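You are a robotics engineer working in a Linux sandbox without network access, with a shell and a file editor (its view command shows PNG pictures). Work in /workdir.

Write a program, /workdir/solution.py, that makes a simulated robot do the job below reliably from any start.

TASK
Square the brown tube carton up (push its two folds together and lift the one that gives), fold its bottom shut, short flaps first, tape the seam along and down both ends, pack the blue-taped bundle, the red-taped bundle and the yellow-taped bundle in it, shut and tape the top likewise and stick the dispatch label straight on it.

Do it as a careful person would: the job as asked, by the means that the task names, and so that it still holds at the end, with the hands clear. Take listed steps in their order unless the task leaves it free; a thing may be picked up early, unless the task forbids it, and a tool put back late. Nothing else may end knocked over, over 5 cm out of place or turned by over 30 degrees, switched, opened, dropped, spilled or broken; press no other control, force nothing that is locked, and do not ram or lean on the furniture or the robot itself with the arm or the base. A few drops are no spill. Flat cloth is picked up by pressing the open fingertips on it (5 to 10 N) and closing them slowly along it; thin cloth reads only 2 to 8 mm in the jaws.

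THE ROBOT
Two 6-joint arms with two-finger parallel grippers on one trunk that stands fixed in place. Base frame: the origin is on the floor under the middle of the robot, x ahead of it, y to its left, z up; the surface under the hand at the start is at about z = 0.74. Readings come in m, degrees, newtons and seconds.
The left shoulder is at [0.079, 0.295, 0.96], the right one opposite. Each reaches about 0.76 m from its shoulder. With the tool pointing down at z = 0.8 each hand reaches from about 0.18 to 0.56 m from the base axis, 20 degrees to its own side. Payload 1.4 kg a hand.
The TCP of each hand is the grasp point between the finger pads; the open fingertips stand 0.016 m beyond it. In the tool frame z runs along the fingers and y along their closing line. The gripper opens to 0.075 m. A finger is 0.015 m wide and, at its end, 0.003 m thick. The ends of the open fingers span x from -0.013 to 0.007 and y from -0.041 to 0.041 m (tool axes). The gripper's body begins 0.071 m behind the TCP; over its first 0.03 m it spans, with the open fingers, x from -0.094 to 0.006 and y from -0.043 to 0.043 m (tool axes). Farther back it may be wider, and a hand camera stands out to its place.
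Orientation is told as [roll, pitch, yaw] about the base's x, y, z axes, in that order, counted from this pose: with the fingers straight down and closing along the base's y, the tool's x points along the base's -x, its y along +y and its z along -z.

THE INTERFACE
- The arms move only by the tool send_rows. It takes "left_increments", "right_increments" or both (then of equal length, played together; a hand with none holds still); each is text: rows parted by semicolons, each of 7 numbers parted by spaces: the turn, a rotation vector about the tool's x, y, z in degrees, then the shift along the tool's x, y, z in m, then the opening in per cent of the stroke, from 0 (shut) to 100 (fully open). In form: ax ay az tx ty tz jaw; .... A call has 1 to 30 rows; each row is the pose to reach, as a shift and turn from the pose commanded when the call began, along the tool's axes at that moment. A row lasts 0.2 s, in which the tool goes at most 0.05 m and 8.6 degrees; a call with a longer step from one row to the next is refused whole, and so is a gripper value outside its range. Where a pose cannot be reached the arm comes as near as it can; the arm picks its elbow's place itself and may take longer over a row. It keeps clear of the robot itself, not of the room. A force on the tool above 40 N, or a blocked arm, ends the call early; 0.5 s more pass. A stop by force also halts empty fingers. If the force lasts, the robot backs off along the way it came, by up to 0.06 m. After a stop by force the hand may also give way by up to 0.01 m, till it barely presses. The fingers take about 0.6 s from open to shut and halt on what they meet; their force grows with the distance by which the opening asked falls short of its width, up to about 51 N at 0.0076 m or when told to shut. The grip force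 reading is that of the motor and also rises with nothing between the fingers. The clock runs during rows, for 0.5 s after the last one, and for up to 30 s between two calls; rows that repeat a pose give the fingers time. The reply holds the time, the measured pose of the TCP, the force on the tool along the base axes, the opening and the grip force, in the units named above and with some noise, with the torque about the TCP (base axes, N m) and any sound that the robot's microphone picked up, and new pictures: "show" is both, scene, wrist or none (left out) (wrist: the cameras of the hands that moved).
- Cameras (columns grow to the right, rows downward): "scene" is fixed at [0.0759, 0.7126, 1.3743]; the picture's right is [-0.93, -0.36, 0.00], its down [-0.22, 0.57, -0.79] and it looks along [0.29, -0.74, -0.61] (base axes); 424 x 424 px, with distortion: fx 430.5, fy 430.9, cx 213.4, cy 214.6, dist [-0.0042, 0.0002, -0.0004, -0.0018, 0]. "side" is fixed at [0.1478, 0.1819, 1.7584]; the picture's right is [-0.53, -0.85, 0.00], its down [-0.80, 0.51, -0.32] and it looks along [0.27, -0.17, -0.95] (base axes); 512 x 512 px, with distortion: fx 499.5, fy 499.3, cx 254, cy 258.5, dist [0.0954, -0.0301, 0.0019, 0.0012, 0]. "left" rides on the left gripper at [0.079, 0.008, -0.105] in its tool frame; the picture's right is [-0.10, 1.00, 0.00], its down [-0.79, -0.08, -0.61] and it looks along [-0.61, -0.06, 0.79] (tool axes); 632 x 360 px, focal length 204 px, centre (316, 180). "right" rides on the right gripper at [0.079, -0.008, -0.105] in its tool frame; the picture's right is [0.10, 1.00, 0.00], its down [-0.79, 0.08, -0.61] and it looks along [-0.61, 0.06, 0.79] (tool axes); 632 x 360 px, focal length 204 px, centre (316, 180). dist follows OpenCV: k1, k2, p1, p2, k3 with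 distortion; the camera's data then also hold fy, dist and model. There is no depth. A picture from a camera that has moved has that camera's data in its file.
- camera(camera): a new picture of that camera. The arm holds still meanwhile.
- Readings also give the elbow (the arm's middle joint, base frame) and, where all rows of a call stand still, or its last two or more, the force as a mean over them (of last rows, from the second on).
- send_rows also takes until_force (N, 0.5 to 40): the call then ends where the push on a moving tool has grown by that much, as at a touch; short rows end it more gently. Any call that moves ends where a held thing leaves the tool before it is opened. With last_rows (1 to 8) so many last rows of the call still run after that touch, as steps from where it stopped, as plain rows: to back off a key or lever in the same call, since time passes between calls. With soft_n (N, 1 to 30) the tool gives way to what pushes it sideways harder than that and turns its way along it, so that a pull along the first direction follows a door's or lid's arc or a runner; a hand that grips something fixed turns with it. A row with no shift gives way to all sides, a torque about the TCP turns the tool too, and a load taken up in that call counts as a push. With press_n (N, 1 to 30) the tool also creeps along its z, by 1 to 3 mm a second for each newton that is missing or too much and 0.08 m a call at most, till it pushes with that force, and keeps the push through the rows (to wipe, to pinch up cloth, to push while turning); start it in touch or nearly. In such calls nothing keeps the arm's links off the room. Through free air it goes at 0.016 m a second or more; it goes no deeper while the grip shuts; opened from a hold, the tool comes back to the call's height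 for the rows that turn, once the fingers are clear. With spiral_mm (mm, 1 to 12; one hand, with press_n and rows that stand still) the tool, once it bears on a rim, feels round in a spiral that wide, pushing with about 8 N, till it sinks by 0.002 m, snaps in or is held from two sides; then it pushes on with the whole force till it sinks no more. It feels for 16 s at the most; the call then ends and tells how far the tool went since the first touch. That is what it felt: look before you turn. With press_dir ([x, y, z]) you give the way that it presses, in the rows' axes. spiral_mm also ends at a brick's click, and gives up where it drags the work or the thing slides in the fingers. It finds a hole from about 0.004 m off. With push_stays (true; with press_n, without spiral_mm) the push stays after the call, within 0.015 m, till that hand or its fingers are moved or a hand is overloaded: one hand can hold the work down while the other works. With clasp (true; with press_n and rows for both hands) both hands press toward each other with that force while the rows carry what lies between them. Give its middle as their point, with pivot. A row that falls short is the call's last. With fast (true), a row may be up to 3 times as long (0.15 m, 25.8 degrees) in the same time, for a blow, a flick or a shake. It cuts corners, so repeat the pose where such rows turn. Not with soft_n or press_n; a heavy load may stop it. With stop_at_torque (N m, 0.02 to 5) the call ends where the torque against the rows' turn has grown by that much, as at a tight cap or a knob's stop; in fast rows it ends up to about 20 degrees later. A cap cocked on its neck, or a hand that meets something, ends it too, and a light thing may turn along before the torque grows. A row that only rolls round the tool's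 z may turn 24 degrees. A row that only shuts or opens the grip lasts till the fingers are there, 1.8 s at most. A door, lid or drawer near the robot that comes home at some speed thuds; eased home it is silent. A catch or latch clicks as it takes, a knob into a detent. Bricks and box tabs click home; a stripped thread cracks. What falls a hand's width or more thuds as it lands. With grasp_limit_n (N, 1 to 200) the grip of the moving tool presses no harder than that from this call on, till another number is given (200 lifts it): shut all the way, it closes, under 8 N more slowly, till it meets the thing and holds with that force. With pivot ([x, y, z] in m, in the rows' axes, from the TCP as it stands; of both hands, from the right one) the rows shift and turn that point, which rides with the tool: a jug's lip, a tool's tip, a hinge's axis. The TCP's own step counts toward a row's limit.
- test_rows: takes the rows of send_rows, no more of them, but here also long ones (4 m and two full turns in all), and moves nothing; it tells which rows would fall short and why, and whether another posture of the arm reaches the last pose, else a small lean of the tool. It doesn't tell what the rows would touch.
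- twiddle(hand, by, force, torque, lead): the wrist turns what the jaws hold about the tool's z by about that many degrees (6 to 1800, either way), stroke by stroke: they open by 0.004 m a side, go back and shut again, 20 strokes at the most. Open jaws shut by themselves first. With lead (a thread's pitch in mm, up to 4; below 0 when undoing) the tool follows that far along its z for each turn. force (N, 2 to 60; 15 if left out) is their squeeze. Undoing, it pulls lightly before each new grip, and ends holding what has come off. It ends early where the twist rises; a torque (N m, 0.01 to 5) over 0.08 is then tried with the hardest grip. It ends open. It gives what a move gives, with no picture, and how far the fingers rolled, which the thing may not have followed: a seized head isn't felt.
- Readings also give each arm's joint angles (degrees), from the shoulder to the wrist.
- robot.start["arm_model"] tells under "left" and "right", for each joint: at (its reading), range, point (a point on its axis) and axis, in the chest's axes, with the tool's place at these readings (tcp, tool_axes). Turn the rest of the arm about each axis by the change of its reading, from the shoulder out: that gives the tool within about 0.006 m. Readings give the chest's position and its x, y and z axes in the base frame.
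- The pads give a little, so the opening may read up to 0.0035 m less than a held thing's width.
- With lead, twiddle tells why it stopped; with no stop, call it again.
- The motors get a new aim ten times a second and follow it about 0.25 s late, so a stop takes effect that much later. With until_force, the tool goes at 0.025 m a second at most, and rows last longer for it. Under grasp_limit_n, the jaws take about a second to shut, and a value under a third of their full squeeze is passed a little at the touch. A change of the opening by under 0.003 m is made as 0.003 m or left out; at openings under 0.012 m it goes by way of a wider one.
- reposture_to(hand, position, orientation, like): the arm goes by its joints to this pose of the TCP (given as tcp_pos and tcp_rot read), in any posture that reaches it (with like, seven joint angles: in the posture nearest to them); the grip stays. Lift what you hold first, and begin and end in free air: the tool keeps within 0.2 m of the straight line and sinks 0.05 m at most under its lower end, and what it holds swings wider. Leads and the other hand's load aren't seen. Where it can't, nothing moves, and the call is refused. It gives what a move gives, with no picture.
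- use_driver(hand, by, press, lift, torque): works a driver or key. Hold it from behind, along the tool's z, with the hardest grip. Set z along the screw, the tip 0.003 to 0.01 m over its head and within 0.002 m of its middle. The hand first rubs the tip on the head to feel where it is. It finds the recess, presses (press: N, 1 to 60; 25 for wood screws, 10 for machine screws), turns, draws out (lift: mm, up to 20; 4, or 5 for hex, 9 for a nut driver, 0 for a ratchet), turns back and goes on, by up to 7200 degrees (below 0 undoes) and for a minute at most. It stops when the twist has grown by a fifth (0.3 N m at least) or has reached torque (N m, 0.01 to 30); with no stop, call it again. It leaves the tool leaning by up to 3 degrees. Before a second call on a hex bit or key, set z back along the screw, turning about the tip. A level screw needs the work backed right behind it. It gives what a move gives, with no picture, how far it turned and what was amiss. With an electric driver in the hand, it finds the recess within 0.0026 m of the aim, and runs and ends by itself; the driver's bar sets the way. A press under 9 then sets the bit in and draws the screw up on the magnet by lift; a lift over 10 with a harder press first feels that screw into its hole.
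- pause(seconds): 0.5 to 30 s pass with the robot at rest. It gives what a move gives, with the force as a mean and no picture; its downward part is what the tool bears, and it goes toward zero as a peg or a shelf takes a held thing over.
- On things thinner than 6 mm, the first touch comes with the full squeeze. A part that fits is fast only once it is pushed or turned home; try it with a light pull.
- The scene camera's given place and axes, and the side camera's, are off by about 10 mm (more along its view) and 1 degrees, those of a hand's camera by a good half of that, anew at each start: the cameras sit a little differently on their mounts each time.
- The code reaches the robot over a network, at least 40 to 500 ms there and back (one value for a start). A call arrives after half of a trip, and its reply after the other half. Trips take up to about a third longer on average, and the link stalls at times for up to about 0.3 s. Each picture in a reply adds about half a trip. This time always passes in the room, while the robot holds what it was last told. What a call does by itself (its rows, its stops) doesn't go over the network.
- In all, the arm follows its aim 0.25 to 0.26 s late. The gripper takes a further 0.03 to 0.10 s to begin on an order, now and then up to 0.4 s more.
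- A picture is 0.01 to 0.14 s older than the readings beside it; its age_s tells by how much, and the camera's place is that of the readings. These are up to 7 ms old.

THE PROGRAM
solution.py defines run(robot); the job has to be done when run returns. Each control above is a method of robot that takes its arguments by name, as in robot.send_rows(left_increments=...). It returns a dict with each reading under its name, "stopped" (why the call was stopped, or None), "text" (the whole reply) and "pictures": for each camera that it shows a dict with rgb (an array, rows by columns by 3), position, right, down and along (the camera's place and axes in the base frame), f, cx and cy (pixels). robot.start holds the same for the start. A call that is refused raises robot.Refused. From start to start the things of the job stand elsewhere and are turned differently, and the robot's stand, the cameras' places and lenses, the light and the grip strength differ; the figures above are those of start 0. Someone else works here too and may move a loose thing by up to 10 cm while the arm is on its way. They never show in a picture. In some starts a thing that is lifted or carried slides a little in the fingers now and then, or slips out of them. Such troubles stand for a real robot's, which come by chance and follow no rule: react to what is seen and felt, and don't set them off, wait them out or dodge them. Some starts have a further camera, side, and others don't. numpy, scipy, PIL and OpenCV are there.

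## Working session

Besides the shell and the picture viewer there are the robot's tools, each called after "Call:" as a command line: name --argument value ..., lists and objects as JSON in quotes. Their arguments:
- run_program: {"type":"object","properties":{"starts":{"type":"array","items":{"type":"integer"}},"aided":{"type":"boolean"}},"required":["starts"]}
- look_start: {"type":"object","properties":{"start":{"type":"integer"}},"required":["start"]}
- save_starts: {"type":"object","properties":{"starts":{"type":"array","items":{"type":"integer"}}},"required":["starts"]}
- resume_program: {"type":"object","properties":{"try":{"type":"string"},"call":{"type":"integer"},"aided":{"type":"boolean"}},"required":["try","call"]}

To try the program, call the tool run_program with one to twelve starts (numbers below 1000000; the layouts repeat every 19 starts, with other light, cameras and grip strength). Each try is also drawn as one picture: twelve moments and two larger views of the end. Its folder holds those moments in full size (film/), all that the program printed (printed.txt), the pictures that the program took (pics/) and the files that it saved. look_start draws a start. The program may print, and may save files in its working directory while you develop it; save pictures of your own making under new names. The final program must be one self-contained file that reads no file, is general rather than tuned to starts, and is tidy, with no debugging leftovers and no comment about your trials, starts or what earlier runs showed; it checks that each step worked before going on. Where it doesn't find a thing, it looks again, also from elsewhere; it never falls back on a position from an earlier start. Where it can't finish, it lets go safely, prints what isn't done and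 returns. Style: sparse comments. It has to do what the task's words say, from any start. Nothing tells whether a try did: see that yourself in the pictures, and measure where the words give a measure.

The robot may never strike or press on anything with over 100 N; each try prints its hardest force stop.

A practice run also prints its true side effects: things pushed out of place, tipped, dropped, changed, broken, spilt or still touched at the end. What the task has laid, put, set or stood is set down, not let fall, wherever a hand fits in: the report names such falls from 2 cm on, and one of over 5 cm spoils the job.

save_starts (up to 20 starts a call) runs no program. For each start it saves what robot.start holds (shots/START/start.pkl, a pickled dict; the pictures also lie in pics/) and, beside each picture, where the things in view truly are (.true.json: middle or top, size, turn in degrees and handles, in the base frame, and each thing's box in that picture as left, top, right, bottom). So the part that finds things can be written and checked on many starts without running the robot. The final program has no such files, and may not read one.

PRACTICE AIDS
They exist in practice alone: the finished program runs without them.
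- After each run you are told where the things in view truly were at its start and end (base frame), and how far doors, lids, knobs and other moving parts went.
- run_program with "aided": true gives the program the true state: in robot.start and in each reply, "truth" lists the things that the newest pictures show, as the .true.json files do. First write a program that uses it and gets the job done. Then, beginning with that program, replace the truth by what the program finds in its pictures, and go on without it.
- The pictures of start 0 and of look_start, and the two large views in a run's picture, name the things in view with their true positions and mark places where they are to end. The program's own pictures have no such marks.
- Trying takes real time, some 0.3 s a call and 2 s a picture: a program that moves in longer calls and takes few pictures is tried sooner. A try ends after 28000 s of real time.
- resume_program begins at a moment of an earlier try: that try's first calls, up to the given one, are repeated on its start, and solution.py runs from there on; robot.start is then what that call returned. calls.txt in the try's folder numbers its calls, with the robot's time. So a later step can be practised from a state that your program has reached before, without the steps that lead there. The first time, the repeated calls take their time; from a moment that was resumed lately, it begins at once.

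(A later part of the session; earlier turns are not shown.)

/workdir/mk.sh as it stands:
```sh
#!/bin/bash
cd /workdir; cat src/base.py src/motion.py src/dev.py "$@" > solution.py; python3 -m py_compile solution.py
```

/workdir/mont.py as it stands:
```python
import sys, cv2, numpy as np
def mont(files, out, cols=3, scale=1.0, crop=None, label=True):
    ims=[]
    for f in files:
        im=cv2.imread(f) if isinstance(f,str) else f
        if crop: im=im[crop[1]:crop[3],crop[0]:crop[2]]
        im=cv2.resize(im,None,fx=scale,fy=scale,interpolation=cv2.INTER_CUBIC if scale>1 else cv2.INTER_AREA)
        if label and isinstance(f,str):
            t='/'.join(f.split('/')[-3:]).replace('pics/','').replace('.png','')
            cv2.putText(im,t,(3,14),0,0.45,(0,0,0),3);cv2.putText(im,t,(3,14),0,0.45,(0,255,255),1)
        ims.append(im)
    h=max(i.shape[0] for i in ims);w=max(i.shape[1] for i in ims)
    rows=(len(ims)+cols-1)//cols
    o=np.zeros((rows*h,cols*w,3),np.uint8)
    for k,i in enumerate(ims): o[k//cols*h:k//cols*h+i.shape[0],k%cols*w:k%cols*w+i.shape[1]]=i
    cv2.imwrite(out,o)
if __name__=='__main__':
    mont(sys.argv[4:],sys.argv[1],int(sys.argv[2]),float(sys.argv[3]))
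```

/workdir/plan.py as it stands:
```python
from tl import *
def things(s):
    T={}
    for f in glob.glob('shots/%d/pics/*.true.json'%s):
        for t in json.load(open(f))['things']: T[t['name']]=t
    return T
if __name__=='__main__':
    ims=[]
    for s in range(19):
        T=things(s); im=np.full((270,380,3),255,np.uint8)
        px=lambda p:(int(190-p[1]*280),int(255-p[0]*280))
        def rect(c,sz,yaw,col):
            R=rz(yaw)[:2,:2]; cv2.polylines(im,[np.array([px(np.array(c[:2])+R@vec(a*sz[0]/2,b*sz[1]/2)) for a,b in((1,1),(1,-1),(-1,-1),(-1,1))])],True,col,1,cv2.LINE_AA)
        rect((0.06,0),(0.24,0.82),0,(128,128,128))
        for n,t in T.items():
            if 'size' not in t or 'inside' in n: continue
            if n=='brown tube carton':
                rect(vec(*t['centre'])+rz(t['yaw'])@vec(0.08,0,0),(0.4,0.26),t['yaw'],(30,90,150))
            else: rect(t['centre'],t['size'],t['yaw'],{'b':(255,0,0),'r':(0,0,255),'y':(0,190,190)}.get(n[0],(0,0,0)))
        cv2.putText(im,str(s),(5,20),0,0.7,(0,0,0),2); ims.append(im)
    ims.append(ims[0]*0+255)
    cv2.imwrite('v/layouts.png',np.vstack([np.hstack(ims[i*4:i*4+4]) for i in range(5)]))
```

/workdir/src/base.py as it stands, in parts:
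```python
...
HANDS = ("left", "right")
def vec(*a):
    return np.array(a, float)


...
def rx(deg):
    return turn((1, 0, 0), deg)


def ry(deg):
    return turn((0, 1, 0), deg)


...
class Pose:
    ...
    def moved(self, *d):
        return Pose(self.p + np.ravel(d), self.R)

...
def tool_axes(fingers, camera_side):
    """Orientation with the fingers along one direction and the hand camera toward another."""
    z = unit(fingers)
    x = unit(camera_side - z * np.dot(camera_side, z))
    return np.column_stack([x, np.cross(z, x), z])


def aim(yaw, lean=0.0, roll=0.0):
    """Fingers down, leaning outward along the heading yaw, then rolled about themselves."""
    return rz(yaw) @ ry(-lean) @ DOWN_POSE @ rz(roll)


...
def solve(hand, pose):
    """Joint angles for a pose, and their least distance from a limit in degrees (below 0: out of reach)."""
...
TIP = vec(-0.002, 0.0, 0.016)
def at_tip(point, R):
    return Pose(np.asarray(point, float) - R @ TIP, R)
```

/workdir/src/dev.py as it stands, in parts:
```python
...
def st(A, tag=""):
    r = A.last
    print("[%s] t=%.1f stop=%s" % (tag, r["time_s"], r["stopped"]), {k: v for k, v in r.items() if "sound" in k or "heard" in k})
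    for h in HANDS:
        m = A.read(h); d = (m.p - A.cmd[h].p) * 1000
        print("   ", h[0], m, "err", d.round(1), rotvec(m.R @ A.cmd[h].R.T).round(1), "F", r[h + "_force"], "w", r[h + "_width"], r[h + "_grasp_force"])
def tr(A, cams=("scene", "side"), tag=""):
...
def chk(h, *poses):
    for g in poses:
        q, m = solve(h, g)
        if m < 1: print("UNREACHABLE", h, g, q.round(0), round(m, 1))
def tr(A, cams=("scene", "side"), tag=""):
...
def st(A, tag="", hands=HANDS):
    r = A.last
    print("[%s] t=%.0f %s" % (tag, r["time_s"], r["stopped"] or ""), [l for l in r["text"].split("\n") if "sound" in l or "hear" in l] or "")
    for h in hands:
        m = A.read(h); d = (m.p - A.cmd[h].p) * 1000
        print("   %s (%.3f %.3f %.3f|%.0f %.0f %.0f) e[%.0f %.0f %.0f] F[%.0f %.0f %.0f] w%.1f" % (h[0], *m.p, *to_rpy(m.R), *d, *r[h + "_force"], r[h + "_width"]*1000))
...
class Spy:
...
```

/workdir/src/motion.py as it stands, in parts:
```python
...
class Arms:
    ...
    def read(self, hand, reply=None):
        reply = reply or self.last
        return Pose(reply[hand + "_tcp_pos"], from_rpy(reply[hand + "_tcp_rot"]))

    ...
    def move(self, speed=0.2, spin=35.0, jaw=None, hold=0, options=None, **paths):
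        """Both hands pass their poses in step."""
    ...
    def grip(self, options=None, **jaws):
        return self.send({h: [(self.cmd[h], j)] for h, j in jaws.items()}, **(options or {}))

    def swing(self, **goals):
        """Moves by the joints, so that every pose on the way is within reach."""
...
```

View /workdir/v/layouts.png

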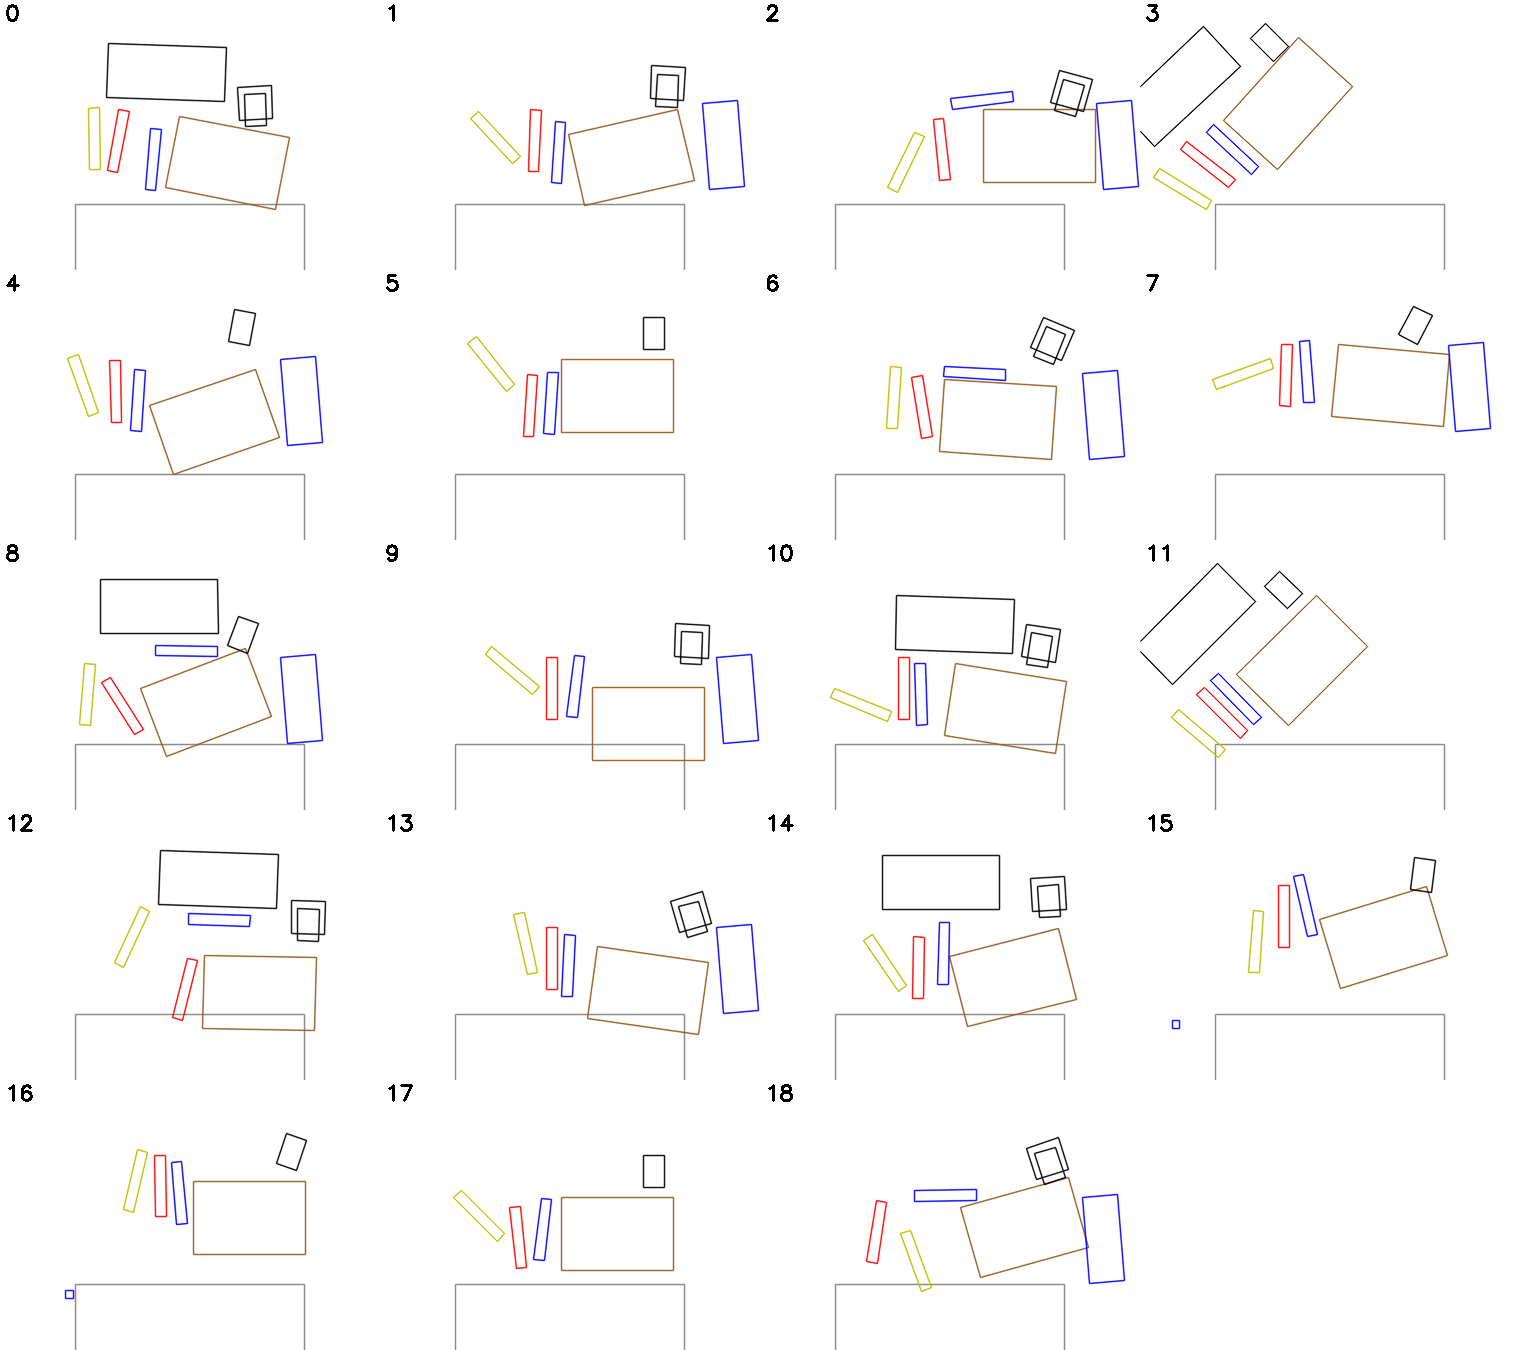

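```bash
cd /workdir; python3 -c "
from plan import *
for s in (15,16,5):
    for n,t in things(s).items():
        if 'size' in t and ('carton' not in n and 'bundle' not in n): print(s,t)
"
cat >> src/dev.py <<'E'
def fing(p, R, side, w):
    """pose that puts the tip of the finger on tool-y side 'side' (+1/-1) at p, with opening w"""
    return Pose(vec(*p) - R@(TIP+vec(0,side*w/2,0)), R)
def servo(A, h, goal, n=2, speed=0.05):
    for i in range(n):
        e = goal.p - A.read(h).p
        if np.abs(e).max() < 0.0008: break
        A.move(**{h: A.cmd[h].moved(e)}, speed=speed)
E
cat > exp/e5.py <<'E'

def run(robot):
    robot = Spy(robot); A = Arms(robot)
    RL = ry(-12)@aim(-90)
    L = at_tip((0.315,-0.10,0.732), RL)
    RR = tool_axes((0,1,-1),(-1,0,0))
    side = 1 if RR[2,1] < 0 else -1
    R0 = fing((0.35,-0.385,0.736), RR, side, 0.03)
    chk('left', L); chk('right', R0)
    print(solve('left',L), solve('right',R0))
    A.swing(left=L.moved(0,0,0.12), right=R0.moved(0,0,0.12)); A.grip(left=0,right=40)
    A.move(left=L, right=R0, speed=0.1); st(A,'down'); tr(A, ('right','left'))
    z = A.read('left').p[2]
    g = A.read('left').moved(0,0,0.007)
    A.move(left=Pose(g.p, RL), speed=0.03); servo(A,'left',g); st(A,'up',['left'])
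    A.move(left=A.cmd['left'].moved(0.028,0,0), speed=0.03); st(A,'in',['left']); tr(A, ('left',))
    A.move(left=A.cmd['left'].moved(0,0,-0.025), speed=0.03); st(A,'press',['left']); tr(A, ('left',))
    print('height over table', A.read('left').p[2]-z)
    A.move(right=fing((0.35,-0.355,0.739), RR, side, 0.03), speed=0.03); st(A,'under',['right']); tr(A, ('right',))
    B = vec(0.35,-0.21,0.741)
    def arc(a, r=0.145): return fing(B + vec(0,-r*math.cos(math.radians(a)), r*math.sin(math.radians(a))), RR, side, 0.03)
    for aa in ((2,4,6),(10,15),(20,25,30)):
        A.move(right=[arc(a) for a in aa], speed=0.03); st(A,str(aa[-1])); tr(A, ('right','scene'))
E
./mk.sh exp/e5.py
```

```text
15 {'name': 'dispatch label', 'centre': [0.679, -0.331, 0.815], 'size': [0.076, 0.114, 0.0], 'yaw': -97.0, 'tilt': 0, 'foot_top_z': [0.814, 0.816]}
15 {'name': 'ball bearing', 'centre': [0.145, 0.55, 0.744], 'size': [0.028, 0.028, 0.008], 'yaw': 180.0, 'tilt': 0, 'foot_top_z': [0.74, 0.748]}
16 {'name': 'dispatch label', 'centre': [0.654, -0.363, 0.815], 'size': [0.076, 0.114, 0.0], 'yaw': -109.0, 'tilt': 0, 'foot_top_z': [0.814, 0.816]}
16 {'name': 'ball bearing', 'centre': [0.145, 0.43, 0.744], 'size': [0.028, 0.028, 0.008], 'yaw': 180.0, 'tilt': 0, 'foot_top_z': [0.74, 0.748]}
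5 {'name': 'dispatch label', 'centre': [0.685, -0.3, 0.815], 'size': [0.076, 0.114, 0.0], 'yaw': -90.0, 'tilt': 0, 'foot_top_z': [0.814, 0.816], 'box': [7, 280, 73, 302]}
5 {'name': 'leaflet', 'centre': [0.0, 0.799, 0.873], 'size': [0.42, 0.193, 0.265], 'yaw': 0.0, 'tilt': 0, 'foot_top_z': [0.74, 1.005], 'box': [487, 0, 632, 21]}
```

Call:
run_program --starts '[5]' --aided true

```text
start 5: the program ran to its end; ended at 25 s after 22 calls; force stops 0; side effects: tube carton front bottom is still touched; tube carton left bottom is still touched; picture: runs/017_start5/film.png
truly, at the start (base frame, m): brown tube carton middle [0.46, -0.09, 0.742], turned -90.0 degrees; blue-taped bundle middle [0.435, 0.068, 0.758], turned 86.0 degrees; brown tube carton inside top [0.415, -0.09, 0.823], turned -90.0 degrees; red-taped bundle middle [0.426, 0.141, 0.758], turned -94.0 degrees; yellow-taped bundle middle [0.574, 0.281, 0.758], turned -51.0 degrees; dispatch label middle [0.685, -0.3, 0.815], turned -90.0 degrees; brown tube carton front bottom flap middle [0.369, -0.09, 0.742], turned to 0.0 degrees (shut 90.0, open 0.0); brown tube carton left bottom flap middle [0.373, -0.05, 0.748], turned to 0.0 degrees (shut 90.0, open 0.0); brown tube carton back bottom flap middle [0.369, -0.25, 0.751], turned to 0.0 degrees (shut 90.0, open 0.0); brown tube carton left wall middle [0.46, -0.05, 0.748], turned to 2.0 degrees (shut 90.0, open 0.0); brown tube carton back wall middle [0.46, -0.25, 0.751], turned to 178.0 degrees (shut 90.0, open 0.0); brown tube carton front top flap middle [0.551, -0.09, 0.742], turned to 0.0 degrees (shut 90.0, open 0.0); brown tube carton left top flap middle [0.547, -0.05, 0.748], turned to 0.0 degrees (shut 90.0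, open 0.0); brown tube carton back top flap middle [0.551, -0.25, 0.751], turned to 0.0 degrees (shut 90.0, open 0.0); leaflet middle [0.0, 0.799, 0.873], turned 0.0 degrees
truly, at the end (base frame, m): brown tube carton middle [0.473, -0.089, 0.742], turned -91.0 degrees; blue-taped bundle middle [0.435, 0.068, 0.758], turned 86.0 degrees; brown tube carton inside top [0.428, -0.088, 0.824], turned -91.0 degrees; red-taped bundle middle [0.426, 0.141, 0.758], turned -94.0 degrees; yellow-taped bundle middle [0.574, 0.281, 0.758], turned -51.0 degrees; dispatch label middle [0.685, -0.3, 0.815], turned -90.0 degrees; brown tube carton front bottom flap middle [0.381, -0.087, 0.742], turned to -0.0 degrees (shut 90.0, open 0.0); brown tube carton left bottom flap middle [0.386, -0.047, 0.749], turned to -1.0 degrees (shut 90.0, open 0.0); brown tube carton right bottom flap middle [0.382, -0.287, 0.745], turned to 0.3 degrees (shut 90.0, open 0.0); brown tube carton back bottom flap middle [0.379, -0.247, 0.751], turned to 0.1 degrees (shut 90.0, open 0.0); brown tube carton left wall middle [0.473, -0.049, 0.748], turned to 2.0 degrees (shut 90.0, open 0.0); brown tube carton right wall middle [0.47, -0.289, 0.745], turned to 2.0 degrees (shut 90.0, open 0.0); brown tube carton back wall middle [0.47, -0.249, 0.751], turned to 178.0 degrees (shut 90.0, open 0.0); brown tube carton front top flap middle [0.564, -0.09, 0.742], turned to 0.1 degrees (shut 90.0, open 0.0); brown tube carton left top flap middle [0.561, -0.05, 0.748], turned to 0.0 degrees (shut 90.0, open 0.0); blue tape gun middle [0.493, -0.498, 0.769], turned 5.0 degrees
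truly, parts that move: brown tube carton front bottom flap turns from 90 (shut) to 0 (open) degrees: 0 at the start, -0.1 to 0 on the way, -0 at the end; brown tube carton left bottom flap turns from 90 (shut) to 0 (open) degrees: 0 at the start, -1.1 to 0.4 on the way, -1 at the end; brown tube carton back bottom flap turns from 90 (shut) to 0 (open) degrees: 0 at the start, 0 to 0.1 on the way, 0.1 at the end; brown tube carton left wall turns from 90 (shut) to 0 (open) degrees: 2 at the start, 2 to 4.8 on the way, 2 at the end; brown tube carton back wall turns from 90 (shut) to 0 (open) degrees: 178 at the start, 175.2 to 178 on the way, 178 at the end; brown tube carton front top flap turns from 90 (shut) to 0 (open) degrees: 0 at the start, 0 to 0.1 on the way, 0.1 at the end; brown tube carton left top flap turns from 90 (shut) to 0 (open) degrees: 0 at the start, 0 to 0 on the way, 0 at the end; brown tube carton back top flap turns from 90 (shut) to 0 (open) degrees: 0 at the start, 0 to 0 on the way, 0 at the end
(array([-63.8411,  62.2158,  64.671 ,  47.7598,  10.7554,  26.6633]), 23.043999831884708) (array([-31.4811,  55.2043,  90.7905,  61.5795,  37.0872, -40.8922]), np.float64(26.420484122773445))
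[down] t=8  
   l (0.312 -0.101 0.757|12 -0 -90) e[1 -3 9] F[-2 2 6] w0.0
   r (0.348 -0.386 0.764|45 -0 0) e[0 -1 6] F[-1 0 5] w30.4
   T  ([0.46, -0.09, 0.742], -90.0, 0) [0.415, -0.09, 0.823] kb=0 kt=0 kw=178 fb=0 ft=0 lb=0 lw=2 rb=-0 rw=2
[up] t=10  
   l (0.312 -0.101 0.764|12 -0 -90) e[-0 -0 -1] F[3 -6 -2] w0.0
[in] t=12  
   l (0.339 -0.101 0.767|12 0 -90) e[-2 0 2] F[-2 4 0] w0.0
   T  ([0.469, -0.091, 0.742], -92.0, 0) [0.425, -0.09, 0.823] kb=0 kw=178 fb=0 ft=0 lb=0 lt=0 lw=2 rb=-0 rw=2
[press] t=14  
   l (0.339 -0.103 0.759|12 -0 -90) e[-2 -2 20] F[-3 2 7] w0.0
   T  ([0.47, -0.091, 0.742], -92.0, 0) [0.425, -0.09, 0.823] kb=0 kw=178 fb=-0 ft=0 lb=0 lt=0 lw=2 rb=-0 rw=2
height over table 0.0025999999999999357
[under] t=16  
   r (0.352 -0.364 0.764|44 -1 -0) e[4 -9 3] F[4 -5 2] w30.4
   T  ([0.47, -0.091, 0.742], -92.0, 0) [0.425, -0.09, 0.824] kb=0 kw=178 fb=-0 ft=0 lb=0 lt=0 lw=2 rb=-0 rw=2
[6] t=18  
   l (0.339 -0.102 0.759|12 0 -90) e[-2 -1 20] F[-0 -0 6] w0.0
   r (0.350 -0.360 0.772|44 -1 0) e[2 -5 -6] F[2 -0 -3] w30.4
   T  ([0.47, -0.091, 0.742], -92.0, 0) [0.425, -0.09, 0.824] kb=-0 kw=175 fb=-0 ft=0 lb=0 lt=0 lw=5 rb=0 rw=5
[15] t=21  
   l (0.342 -0.104 0.759|13 -0 -90) e[1 -3 20] F[-1 -2 4] w0.0
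   r (0.348 -0.355 0.795|44 -0 1) e[0 -4 -5] F[0 -1 -2] w30.4
   T  ([0.473, -0.089, 0.742], -91.0, 0) [0.428, -0.088, 0.824] kb=0 kt=0 kw=178 fb=-0 ft=0 lb=-1 lt=0 lw=2 rb=0
[30] t=24  
   l (0.342 -0.104 0.759|13 -0 -90) e[1 -3 20] F[-1 0 6] w0.0
   r (0.348 -0.337 0.833|45 0 0) e[0 -1 -3] F[4 -3 -3] w30.4
   T  ([0.473, -0.089, 0.742], -91.0, 0) [0.428, -0.088, 0.824] kb=0 kw=178 fb=-0 ft=0 lb=-1 lt=0 lw=2 rb=0 rw=2
```

```bash
cd /workdir; cat runs/017_start5/calls.txt | tr '\n' ';'; ls runs/017_start5/pics runs/017_start5/film; python3 mont.py v/a.png 2 1 $(ls runs/017_start5/pics/*right.png | tail -4 | head -3) $(ls runs/017_start5/pics/*left.png | tail -1)
```

```text
1 4.2 s send_rows;2 5.6 s send_rows;3 7.5 s send_rows;4 7.7 s camera;5 8.0 s camera;6 9.5 s send_rows;7 10.4 s send_rows;8 12.1 s send_rows;9 12.3 s camera;10 14.2 s send_rows;11 14.4 s camera;12 16.4 s send_rows;13 16.6 s camera;14 18.3 s send_rows;15 18.5 s camera;16 18.8 s camera;17 20.7 s send_rows;18 20.9 s camera;19 21.2 s camera;20 23.9 s send_rows;21 24.1 s camera;22 24.4 s camera;runs/017_start5/film:
00_0s.png
01_6s.png
02_6s.png
03_12s.png
04_18s.png
05_18s.png
06_19s.png
07_19s.png
08_21s.png
09_24s.png
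10_24s.png
11_25s.png

runs/017_start5/pics:
000_left.json
000_left.png
000_right.json
000_right.png
000_scene.json
000_scene.png
000_side.json
000_side.png
005_right.json
005_right.png
006_left.json
006_left.png
011_left.json
011_left.png
013_left.json
013_left.png
015_right.json
015_right.png
018_right.json
018_right.png
019_scene.json
019_scene.png
021_right.json
021_right.png
022_scene.json
022_scene.png
024_right.json
024_right.png
025_scene.json
025_scene.png
```

View /workdir/v/a.png

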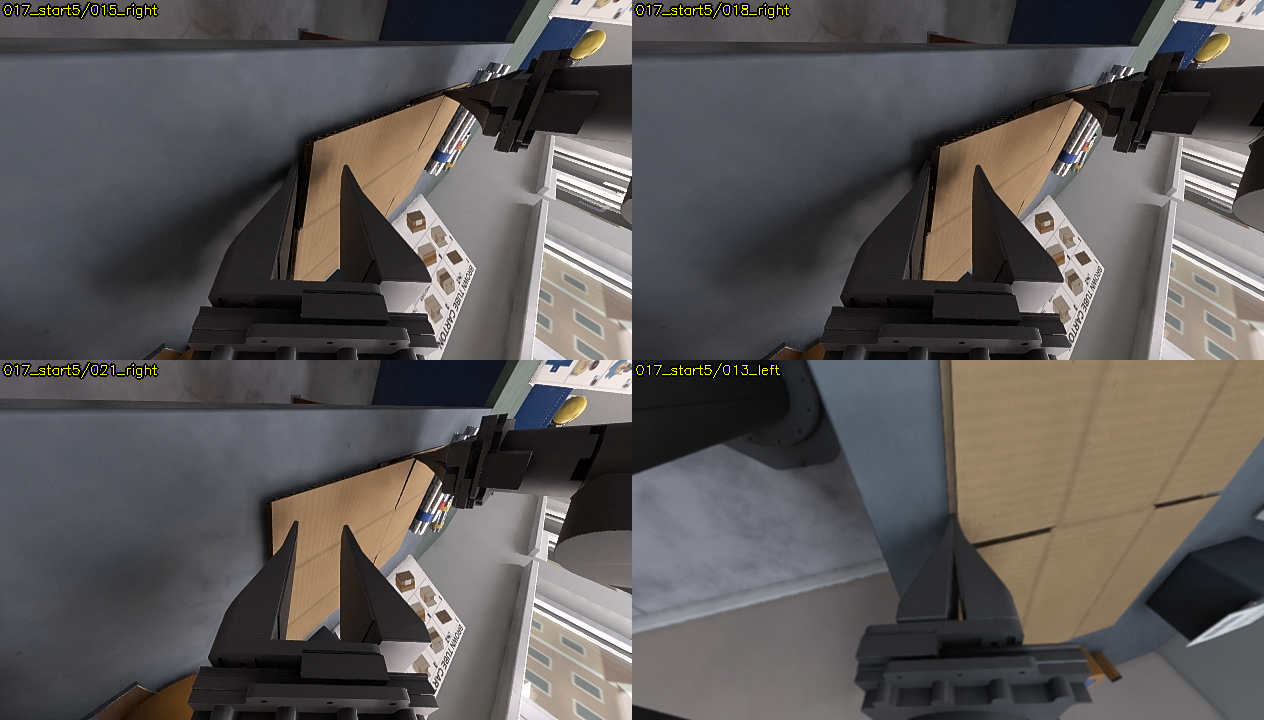

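```bash
cd /workdir; cat > exp/e6.py <<'E'

def run(robot):
    robot = Spy(robot); A = Arms(robot)
    A.jaw = dict(left=0,right=40)
    RR = tool_axes((0,1,-1),(-1,0,0))
    A.cmd['right'] = fing((0.35,-0.385,0.736), RR, -1 if RR[2,1]>0 else 1, 0.03)
    RR = tool_axes((0,1,-0.75),(-1,0,0))
    side = 1 if RR[2,1] < 0 else -1
    A.move(right=[fing((0.36,-0.385,0.75), RR, side, 0.03), fing((0.36,-0.385,0.738), RR, side, 0.03)], speed=0.05)
    A.move(right=fing((0.36,-0.345,0.739), RR, side, 0.03), speed=0.03); st(A,'under',['right']); tr(A, ('right',))
    B = vec(0.36,-0.21,0.741)
    def arc(a, r=0.135): return fing(B + vec(0,-r*math.cos(math.radians(a)), r*math.sin(math.radians(a))), RR, side, 0.03)
    for aa in ((2,4,6),(10,15),(20,25,30),(35,40,45)):
        A.move(right=[arc(a) for a in aa], speed=0.03); st(A,str(aa[-1])); tr(A, ('right','scene'))
E
./mk.sh exp/e6.py
```

```text
(no output)
```

Call:
resume_program --try "017_start5" --call 10 --aided true

```text
start 5: the program ran to its end; ended at 28 s after 15 calls; force stops 0; side effects: tube carton right bottom is still touched; tube carton front bottom is still touched; tube carton left bottom is still touched; tube carton back bottom is still touched; picture: runs/018_start5/film.png
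truly, at the start (base frame, m): brown tube carton middle [0.46, -0.09, 0.742], turned -90.0 degrees; blue-taped bundle middle [0.435, 0.068, 0.758], turned 86.0 degrees; brown tube carton inside top [0.415, -0.09, 0.823], turned -90.0 degrees; red-taped bundle middle [0.426, 0.141, 0.758], turned -94.0 degrees; yellow-taped bundle middle [0.574, 0.281, 0.758], turned -51.0 degrees; dispatch label middle [0.685, -0.3, 0.815], turned -90.0 degrees; brown tube carton front bottom flap middle [0.369, -0.09, 0.742], turned to 0.0 degrees (shut 90.0, open 0.0); brown tube carton left bottom flap middle [0.373, -0.05, 0.748], turned to 0.0 degrees (shut 90.0, open 0.0); brown tube carton back bottom flap middle [0.369, -0.25, 0.751], turned to 0.0 degrees (shut 90.0, open 0.0); brown tube carton left wall middle [0.46, -0.05, 0.748], turned to 2.0 degrees (shut 90.0, open 0.0); brown tube carton back wall middle [0.46, -0.25, 0.751], turned to 178.0 degrees (shut 90.0, open 0.0); brown tube carton front top flap middle [0.551, -0.09, 0.742], turned to 0.0 degrees (shut 90.0, open 0.0); brown tube carton left top flap middle [0.547, -0.05, 0.748], turned to 0.0 degrees (shut 90.0, open 0.0); brown tube carton back top flap middle [0.551, -0.25, 0.751], turned to 0.0 degrees (shut 90.0, open 0.0); leaflet middle [0.0, 0.799, 0.873], turned 0.0 degrees
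truly, at the end (base frame, m): brown tube carton middle [0.476, -0.08, 0.775], turned -89.0 degrees; blue-taped bundle middle [0.435, 0.068, 0.758], turned 86.0 degrees; brown tube carton inside top [0.42, -0.07, 0.85], turned -89.0 degrees; red-taped bundle middle [0.426, 0.141, 0.758], turned -94.0 degrees; yellow-taped bundle middle [0.574, 0.281, 0.758], turned -51.0 degrees; dispatch label middle [0.685, -0.3, 0.815], turned -90.0 degrees; brown tube carton front bottom flap middle [0.385, -0.083, 0.763], turned to -0.0 degrees (shut 90.0, open 0.0); brown tube carton right bottom flap middle [0.392, -0.28, 0.799], turned to -0.8 degrees (shut 90.0, open 0.0); brown tube carton left bottom flap middle [0.386, -0.041, 0.769], turned to -0.2 degrees (shut 90.0, open 0.0); brown tube carton back bottom flap middle [0.386, -0.238, 0.803], turned to 1.3 degrees (shut 90.0, open 0.0); brown tube carton right wall middle [0.479, -0.276, 0.811], turned to 5.3 degrees (shut 90.0, open 0.0); brown tube carton left wall middle [0.473, -0.038, 0.78], turned to 5.3 degrees (shut 90.0, open 0.0); brown tube carton back wall middle [0.477, -0.235, 0.816], turned to 174.7 degrees (shut 90.0, open 0.0); blue tape gun middle [0.493, -0.498, 0.769], turned 5.0 degrees; brown tube carton back top flap middle [0.567, -0.231, 0.828], turned to 0.0 degrees (shut 90.0, open 0.0); brown tube carton front top flap middle [0.566, -0.076, 0.787], turned to 0.0 degrees (shut 90.0, open 0.0)
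truly, parts that move: brown tube carton front bottom flap turns from 90 (shut) to 0 (open) degrees: 0 at the start, 0 to 0 on the way, -0 at the end; brown tube carton left bottom flap turns from 90 (shut) to 0 (open) degrees: 0 at the start, -0.2 to 0.4 on the way, -0.2 at the end; brown tube carton back bottom flap turns from 90 (shut) to 0 (open) degrees: 0 at the start, 0 to 1.3 on the way, 1.3 at the end; brown tube carton left wall turns from 90 (shut) to 0 (open) degrees: 2 at the start, 2 to 5.7 on the way, 5.3 at the end; brown tube carton back wall turns from 90 (shut) to 0 (open) degrees: 178 at the start, 174.3 to 178 on the way, 174.7 at the end; brown tube carton front top flap turns from 90 (shut) to 0 (open) degrees: 0 at the start, 0 to 0 on the way, 0 at the end; brown tube carton left top flap turns from 90 (shut) to 0 (open) degrees: 0 at the start, 0 to 0 on the way, 0 at the end; brown tube carton back top flap turns from 90 (shut) to 0 (open) degrees: 0 at the start, 0 to 0 on the way, 0 at the end
[under] t=18  
   r (0.361 -0.360 0.764|52 -1 -1) e[3 -11 4] F[1 -4 2] w30.4
   T  ([0.47, -0.091, 0.742], -92.0, 0) [0.425, -0.09, 0.824] kb=-0 kt=0 kw=178 fb=-0 ft=0 lb=0 lw=2 rb=0 rw=2
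[6] t=20  
   l (0.340 -0.102 0.759|12 0 -90) e[1 1 0] F[-1 -0 5] w0.0
   r (0.360 -0.355 0.769|52 -1 -0) e[2 -7 -7] F[0 -3 -1] w30.4
   T  ([0.47, -0.091, 0.742], -92.0, 0) [0.426, -0.089, 0.824] kb=-0 kt=0 kw=175 fb=-0 ft=0 lb=0 lw=5 rb=0 rw=5
[15] t=22  
   l (0.341 -0.102 0.762|13 0 -90) e[3 1 3] F[-2 1 8] w0.0
   r (0.365 -0.353 0.779|51 -3 1) e[7 -9 -18] F[3 -3 -4] w30.7
   T  ([0.472, -0.088, 0.748], -91.0, 2) [0.425, -0.086, 0.828] kb=0 kt=0 kw=174 fb=-0 ft=0 lb=0 lw=6 rb=0 rw=6
[30] t=24  
   l (0.343 -0.100 0.771|14 1 -90) e[4 3 11] F[-3 3 11] w0.0
   r (0.370 -0.349 0.807|49 -6 1) e[12 -18 -23] F[4 -5 -6] w31.0
   T  ([0.474, -0.084, 0.763], -90.0, 7) [0.423, -0.078, 0.84] kb=1 kt=0 kw=174 fb=-0 ft=0 lb=0 lw=6 rb=-1 rw=6
[45] t=27  
   l (0.345 -0.098 0.777|15 1 -89) e[6 5 18] F[-4 4 13] w0.0
   r (0.377 -0.343 0.828|46 -8 2) e[19 -33 -30] F[5 -12 -6] w31.4
   T  ([0.476, -0.08, 0.775], -89.0, 11) [0.42, -0.07, 0.85] kb=1 kt=0 kw=175 fb=-0 ft=0 lb=-0 lw=5 rb=-1 rw=5
```

```bash
cd /workdir; python3 mont.py v/a.png 2 1 $(ls runs/018_start5/pics/*right.png | tail -4 ) ; python3 mont.py v/b.png 2 1 runs/018_start5/film/11* $(ls runs/018_start5/pics/*scene.png | tail -1 )
```

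```text
(no output)
```

View /workdir/v/a.png

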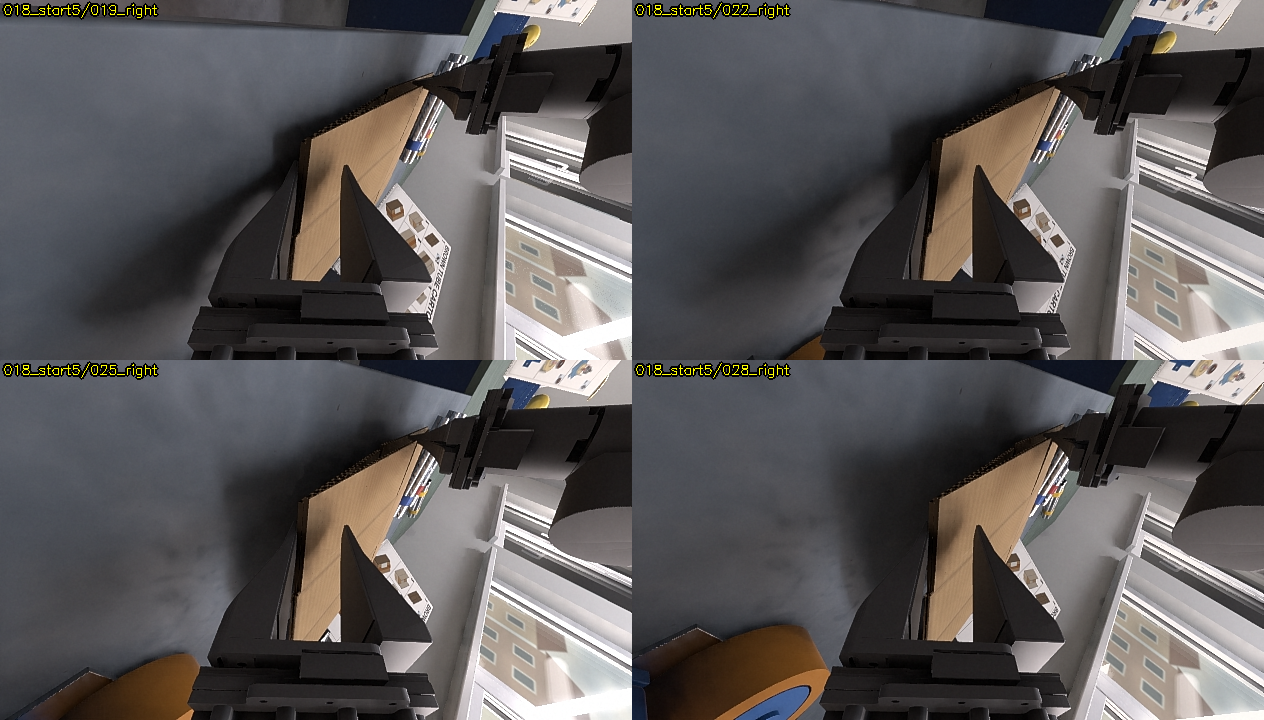

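```bash
cd /workdir; cat > exp/e5.py <<'E'

def run(robot):
    robot = Spy(robot); A = Arms(robot)
    RL = ry(-22)@rx(-25)@aim(-90)
    L = at_tip((0.315,-0.075,0.732), RL)
    RR = tool_axes((0,1,-0.75),(-1,0,0))
    side = 1 if RR[2,1] < 0 else -1
    R0 = fing((0.36,-0.385,0.738), RR, side, 0.03)
    chk('left', L); chk('right', R0)
    A.swing(left=L.moved(0,0,0.12), right=R0.moved(0,0,0.12)); A.grip(left=0,right=40)
    A.move(left=L, right=R0, speed=0.1); st(A,'down')
    z = A.read('left').p[2]
    g = A.read('left').moved(0,0,0.006)
    A.move(left=Pose(g.p, RL), speed=0.03); servo(A,'left',g); st(A,'up',['left'])
    A.move(left=A.cmd['left'].moved(0.028,0,-0.002), speed=0.03); st(A,'in',['left'])
    A.move(left=A.cmd['left'].moved(0,0,-0.025), speed=0.03); st(A,'press',['left']); tr(A, ('left',))
    print('height over table', A.read('left').p[2]-z)
    A.move(right=fing((0.36,-0.345,0.739), RR, side, 0.03), speed=0.03); st(A,'under',['right'])
    B = vec(0.36,-0.21,0.741)
    def arc(a, r=0.135): return fing(B + vec(0,-r*math.cos(math.radians(a)), r*math.sin(math.radians(a))), RR, side, 0.03)
    for aa in ((2,4,6),(10,15),(20,25,30),(35,40,45)):
        A.move(right=[arc(a) for a in aa], speed=0.03); st(A,str(aa[-1])); tr(A, ('right','scene'))
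E
./mk.sh exp/e5.py
```

```text
(no output)
```

Call:
run_program --starts '[5]' --aided true

```text
start 5: the program ran to its end; ended at 26 s after 22 calls; force stops 1, the hardest at 40 N; side effects: tube carton left bottom is still touched; tube carton right bottom is still touched; picture: runs/019_start5/film.png
truly, at the start (base frame, m): brown tube carton middle [0.46, -0.09, 0.742], turned -90.0 degrees; blue-taped bundle middle [0.435, 0.068, 0.758], turned 86.0 degrees; brown tube carton inside top [0.415, -0.09, 0.823], turned -90.0 degrees; red-taped bundle middle [0.426, 0.141, 0.758], turned -94.0 degrees; yellow-taped bundle middle [0.574, 0.281, 0.758], turned -51.0 degrees; dispatch label middle [0.685, -0.3, 0.815], turned -90.0 degrees; brown tube carton front bottom flap middle [0.369, -0.09, 0.742], turned to 0.0 degrees (shut 90.0, open 0.0); brown tube carton left bottom flap middle [0.373, -0.05, 0.748], turned to 0.0 degrees (shut 90.0, open 0.0); brown tube carton back bottom flap middle [0.369, -0.25, 0.751], turned to 0.0 degrees (shut 90.0, open 0.0); brown tube carton left wall middle [0.46, -0.05, 0.748], turned to 2.0 degrees (shut 90.0, open 0.0); brown tube carton back wall middle [0.46, -0.25, 0.751], turned to 178.0 degrees (shut 90.0, open 0.0); brown tube carton front top flap middle [0.551, -0.09, 0.742], turned to 0.0 degrees (shut 90.0, open 0.0); brown tube carton left top flap middle [0.547, -0.05, 0.748], turned to 0.0 degrees (shut 90.0, open 0.0); brown tube carton back top flap middle [0.551, -0.25, 0.751], turned to 0.0 degrees (shut 90.0, open 0.0); leaflet middle [0.0, 0.799, 0.873], turned 0.0 degrees
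truly, at the end (base frame, m): brown tube carton middle [0.486, -0.088, 0.761], turned -86.0 degrees; blue-taped bundle middle [0.435, 0.068, 0.758], turned 86.0 degrees; brown tube carton inside top [0.442, -0.078, 0.842], turned -86.0 degrees; red-taped bundle middle [0.426, 0.141, 0.758], turned -94.0 degrees; yellow-taped bundle middle [0.574, 0.281, 0.758], turned -51.0 degrees; dispatch label middle [0.685, -0.3, 0.815], turned -90.0 degrees; brown tube carton front bottom flap middle [0.395, -0.094, 0.761], turned to -2.3 degrees (shut 90.0, open 0.0); brown tube carton left bottom flap middle [0.397, -0.054, 0.761], turned to 2.7 degrees (shut 90.0, open 0.0); brown tube carton right bottom flap middle [0.413, -0.29, 0.8], turned to 5.7 degrees (shut 90.0, open 0.0); brown tube carton back bottom flap middle [0.406, -0.25, 0.8], turned to -5.6 degrees (shut 90.0, open 0.0); brown tube carton left wall middle [0.484, -0.048, 0.761], turned to 2.0 degrees (shut 90.0, open 0.0); brown tube carton back wall middle [0.497, -0.244, 0.795], turned to 178.0 degrees (shut 90.0, open 0.0); blue tape gun middle [0.493, -0.498, 0.769], turned 5.0 degrees; brown tube carton left top flap middle [0.571, -0.042, 0.76], turned to -0.1 degrees (shut 90.0, open 0.0); brown tube carton front top flap middle [0.578, -0.082, 0.76], turned to 0.5 degrees (shut 90.0, open 0.0); brown tube carton back top flap middle [0.588, -0.238, 0.794], turned to 0.0 degrees (shut 90.0, open 0.0)
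truly, parts that move: brown tube carton front bottom flap turns from 90 (shut) to 0 (open) degrees: 0 at the start, -2.3 to 0 on the way, -2.3 at the end; brown tube carton left bottom flap turns from 90 (shut) to 0 (open) degrees: 0 at the start, 0 to 2.7 on the way, 2.7 at the end; brown tube carton back bottom flap turns from 90 (shut) to 0 (open) degrees: 0 at the start, -5.6 to 0 on the way, -5.6 at the end; brown tube carton left wall turns from 90 (shut) to 0 (open) degrees: 2 at the start, 2 to 2 on the way, 2 at the end; brown tube carton back wall turns from 90 (shut) to 0 (open) degrees: 178 at the start, 178 to 178 on the way, 178 at the end; brown tube carton front top flap turns from 90 (shut) to 0 (open) degrees: 0 at the start, 0 to 0.5 on the way, 0.5 at the end; brown tube carton left top flap turns from 90 (shut) to 0 (open) degrees: 0 at the start, -0.1 to 0 on the way, -0.1 at the end; brown tube carton back top flap turns from 90 (shut) to 0 (open) degrees: 0 at the start, 0 to 0 on the way, 0 at the end
dest at 40 N | stopped in row 7 (left hand): the force on the tool passed its limit at 40 N (the readings are from after the stop); the commanded pose is now the measured one
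[down] t=8 stopped in row 7 (left hand): the force on the tool passed its limit at 40 N (the readings are from after the stop); the commanded pose is now the measured one 
   l (0.318 -0.064 0.756|25 -22 -99) e[0 0 0] F[-2 2 1] w0.0
   r (0.356 -0.387 0.768|53 1 0) e[0 0 0] F[-0 0 -1] w30.4
   <4 send_rows> stops so far: 1, the hardest at 40 N
   <5 send_rows> stops so far: 1, the hardest at 40 N
   <6 send_rows> stops so far: 1, the hardest at 40 N
[up] t=10  
   l (0.319 -0.065 0.764|23 -23 -100) e[-5 1 -4] F[-1 1 -1] w0.0
   <7 send_rows> stops so far: 1, the hardest at 40 N
[in] t=12  
   l (0.347 -0.066 0.765|23 -24 -100) e[-5 -1 -1] F[-2 1 1] w0.0
   <8 send_rows> stops so far: 1, the hardest at 40 N
[press] t=14  
   l (0.358 -0.081 0.763|27 -26 -101) e[6 -16 22] F[-3 1 10] w0.0
   T  ([0.473, -0.105, 0.742], -90.0, 0) [0.428, -0.105, 0.823] kb=0 kt=0 kw=178 fb=-0 ft=0 lb=0 lt=0 lw=2
height over table 0.006800000000000028
   <10 send_rows> stops so far: 1, the hardest at 40 N
[under] t=16  
   r (0.361 -0.370 0.765|50 -1 -0) e[3 -21 4] F[2 -12 2] w30.4
   <11 send_rows> stops so far: 1, the hardest at 40 N
[6] t=18  
   l (0.362 -0.076 0.763|28 -25 -101) e[10 -11 22] F[-3 3 8] w0.0
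   r (0.362 -0.368 0.765|49 -2 0) e[4 -20 -11] F[-2 -3 -1] w30.7
   T  ([0.478, -0.098, 0.742], -89.0, 0) [0.433, -0.098, 0.824] kb=-2 kw=178 fb=-0 ft=0 lb=1 lt=0 lw=2 rb=2 rw=2
   <14 send_rows> stops so far: 1, the hardest at 40 N
[15] t=20  
   l (0.363 -0.076 0.765|28 -25 -101) e[11 -10 24] F[-4 4 13] w0.0
   r (0.367 -0.367 0.778|48 -4 1) e[9 -23 -20] F[2 -6 -6] w31.0
   T  ([0.479, -0.096, 0.745], -88.0, 2) [0.435, -0.095, 0.827] kb=-4 kt=0 kw=178 fb=-1 ft=0 lb=2 lt=-0 lw=2 rb=4
   <17 send_rows> stops so far: 1, the hardest at 40 N
[30] t=23  
   l (0.366 -0.075 0.771|29 -24 -101) e[14 -10 30] F[-6 6 15] w0.0
   r (0.374 -0.362 0.805|46 -7 2) e[16 -31 -25] F[5 -9 -6] w31.0
   T  ([0.483, -0.093, 0.753], -88.0, 5) [0.439, -0.087, 0.835] kb=-5 kt=0 kw=178 fb=-2 ft=0 lb=2 lt=-0 lw=2 rb=5
   <20 send_rows> stops so far: 1, the hardest at 40 N
[45] t=25  
   l (0.369 -0.073 0.776|30 -24 -100) e[17 -7 35] F[-6 6 17] w0.0
   r (0.385 -0.354 0.829|43 -10 2) e[26 -45 -29] F[5 -13 -3] w31.4
   T  ([0.486, -0.088, 0.761], -86.0, 9) [0.442, -0.078, 0.842] kb=-6 kt=0 kw=178 fb=-2 ft=0 lb=3 lt=-0 lw=2 rb=6
```

```bash
cd /workdir; cat >> src/dev.py <<'E'
LOG = []
_send = Arms.send
def _logged(self, rows, **o):
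    ok = _send(self, rows, **o)
    LOG.append(dict({k: v for k, v in self.last.items() if k not in ("pictures",)}, cmd={h: (self.cmd[h].p, self.cmd[h].R) for h in HANDS}, ok=ok))
    pickle.dump(LOG, open("log.pkl", "wb"))
    return ok
Arms.send = _logged
STD = STD + ("stops so far",)
E
cat > exp/e5.py <<'E'

def run(robot):
    robot = Spy(robot); A = Arms(robot)
    RL = ry(-8)@aim(-140)
    L = at_tip((0.315,-0.09,0.734), RL)
    RR = tool_axes((0,1,-0.75),(-1,0,0))
    side = 1 if RR[2,1] < 0 else -1
    R0 = fing((0.36,-0.385,0.738), RR, side, 0.03)
    chk('left', L); chk('right', R0)
    A.swing(left=L.moved(0,0,0.12), right=R0.moved(0,0,0.12)); A.grip(left=0,right=40)
    A.move(left=L.moved(0,0,0.02), right=R0.moved(0,0,0.02), speed=0.1)
    A.move(left=L, right=R0, speed=0.03); st(A,'down')
    z = A.read('left').p[2]
    g = A.read('left').moved(0,0,0.0055)
    A.move(left=Pose(g.p, RL), speed=0.03); servo(A,'left',g); st(A,'up',['left'])
    A.move(left=A.cmd['left'].moved(0.028,0,-0.002), speed=0.03); st(A,'in',['left'])
    A.move(left=A.cmd['left'].moved(0,0,-0.05), speed=0.03); st(A,'press',['left']); tr(A, ('left',))
    print('height over table', A.read('left').p[2]-z)
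    A.move(right=fing((0.36,-0.345,0.739), RR, side, 0.03), speed=0.03); st(A,'under',['right'])
    B = vec(0.36,-0.21,0.741)
    def arc(a, r=0.135): return fing(B + vec(0,-r*math.cos(math.radians(a)), r*math.sin(math.radians(a))), RR, side, 0.03)
    for aa in ((2,4,6),(10,15),(20,25,30),(35,40,45)):
        A.move(right=[arc(a) for a in aa], speed=0.03); st(A,str(aa[-1])); tr(A, ('right','scene'))
E
./mk.sh exp/e5.py
```

```text
(no output)
```

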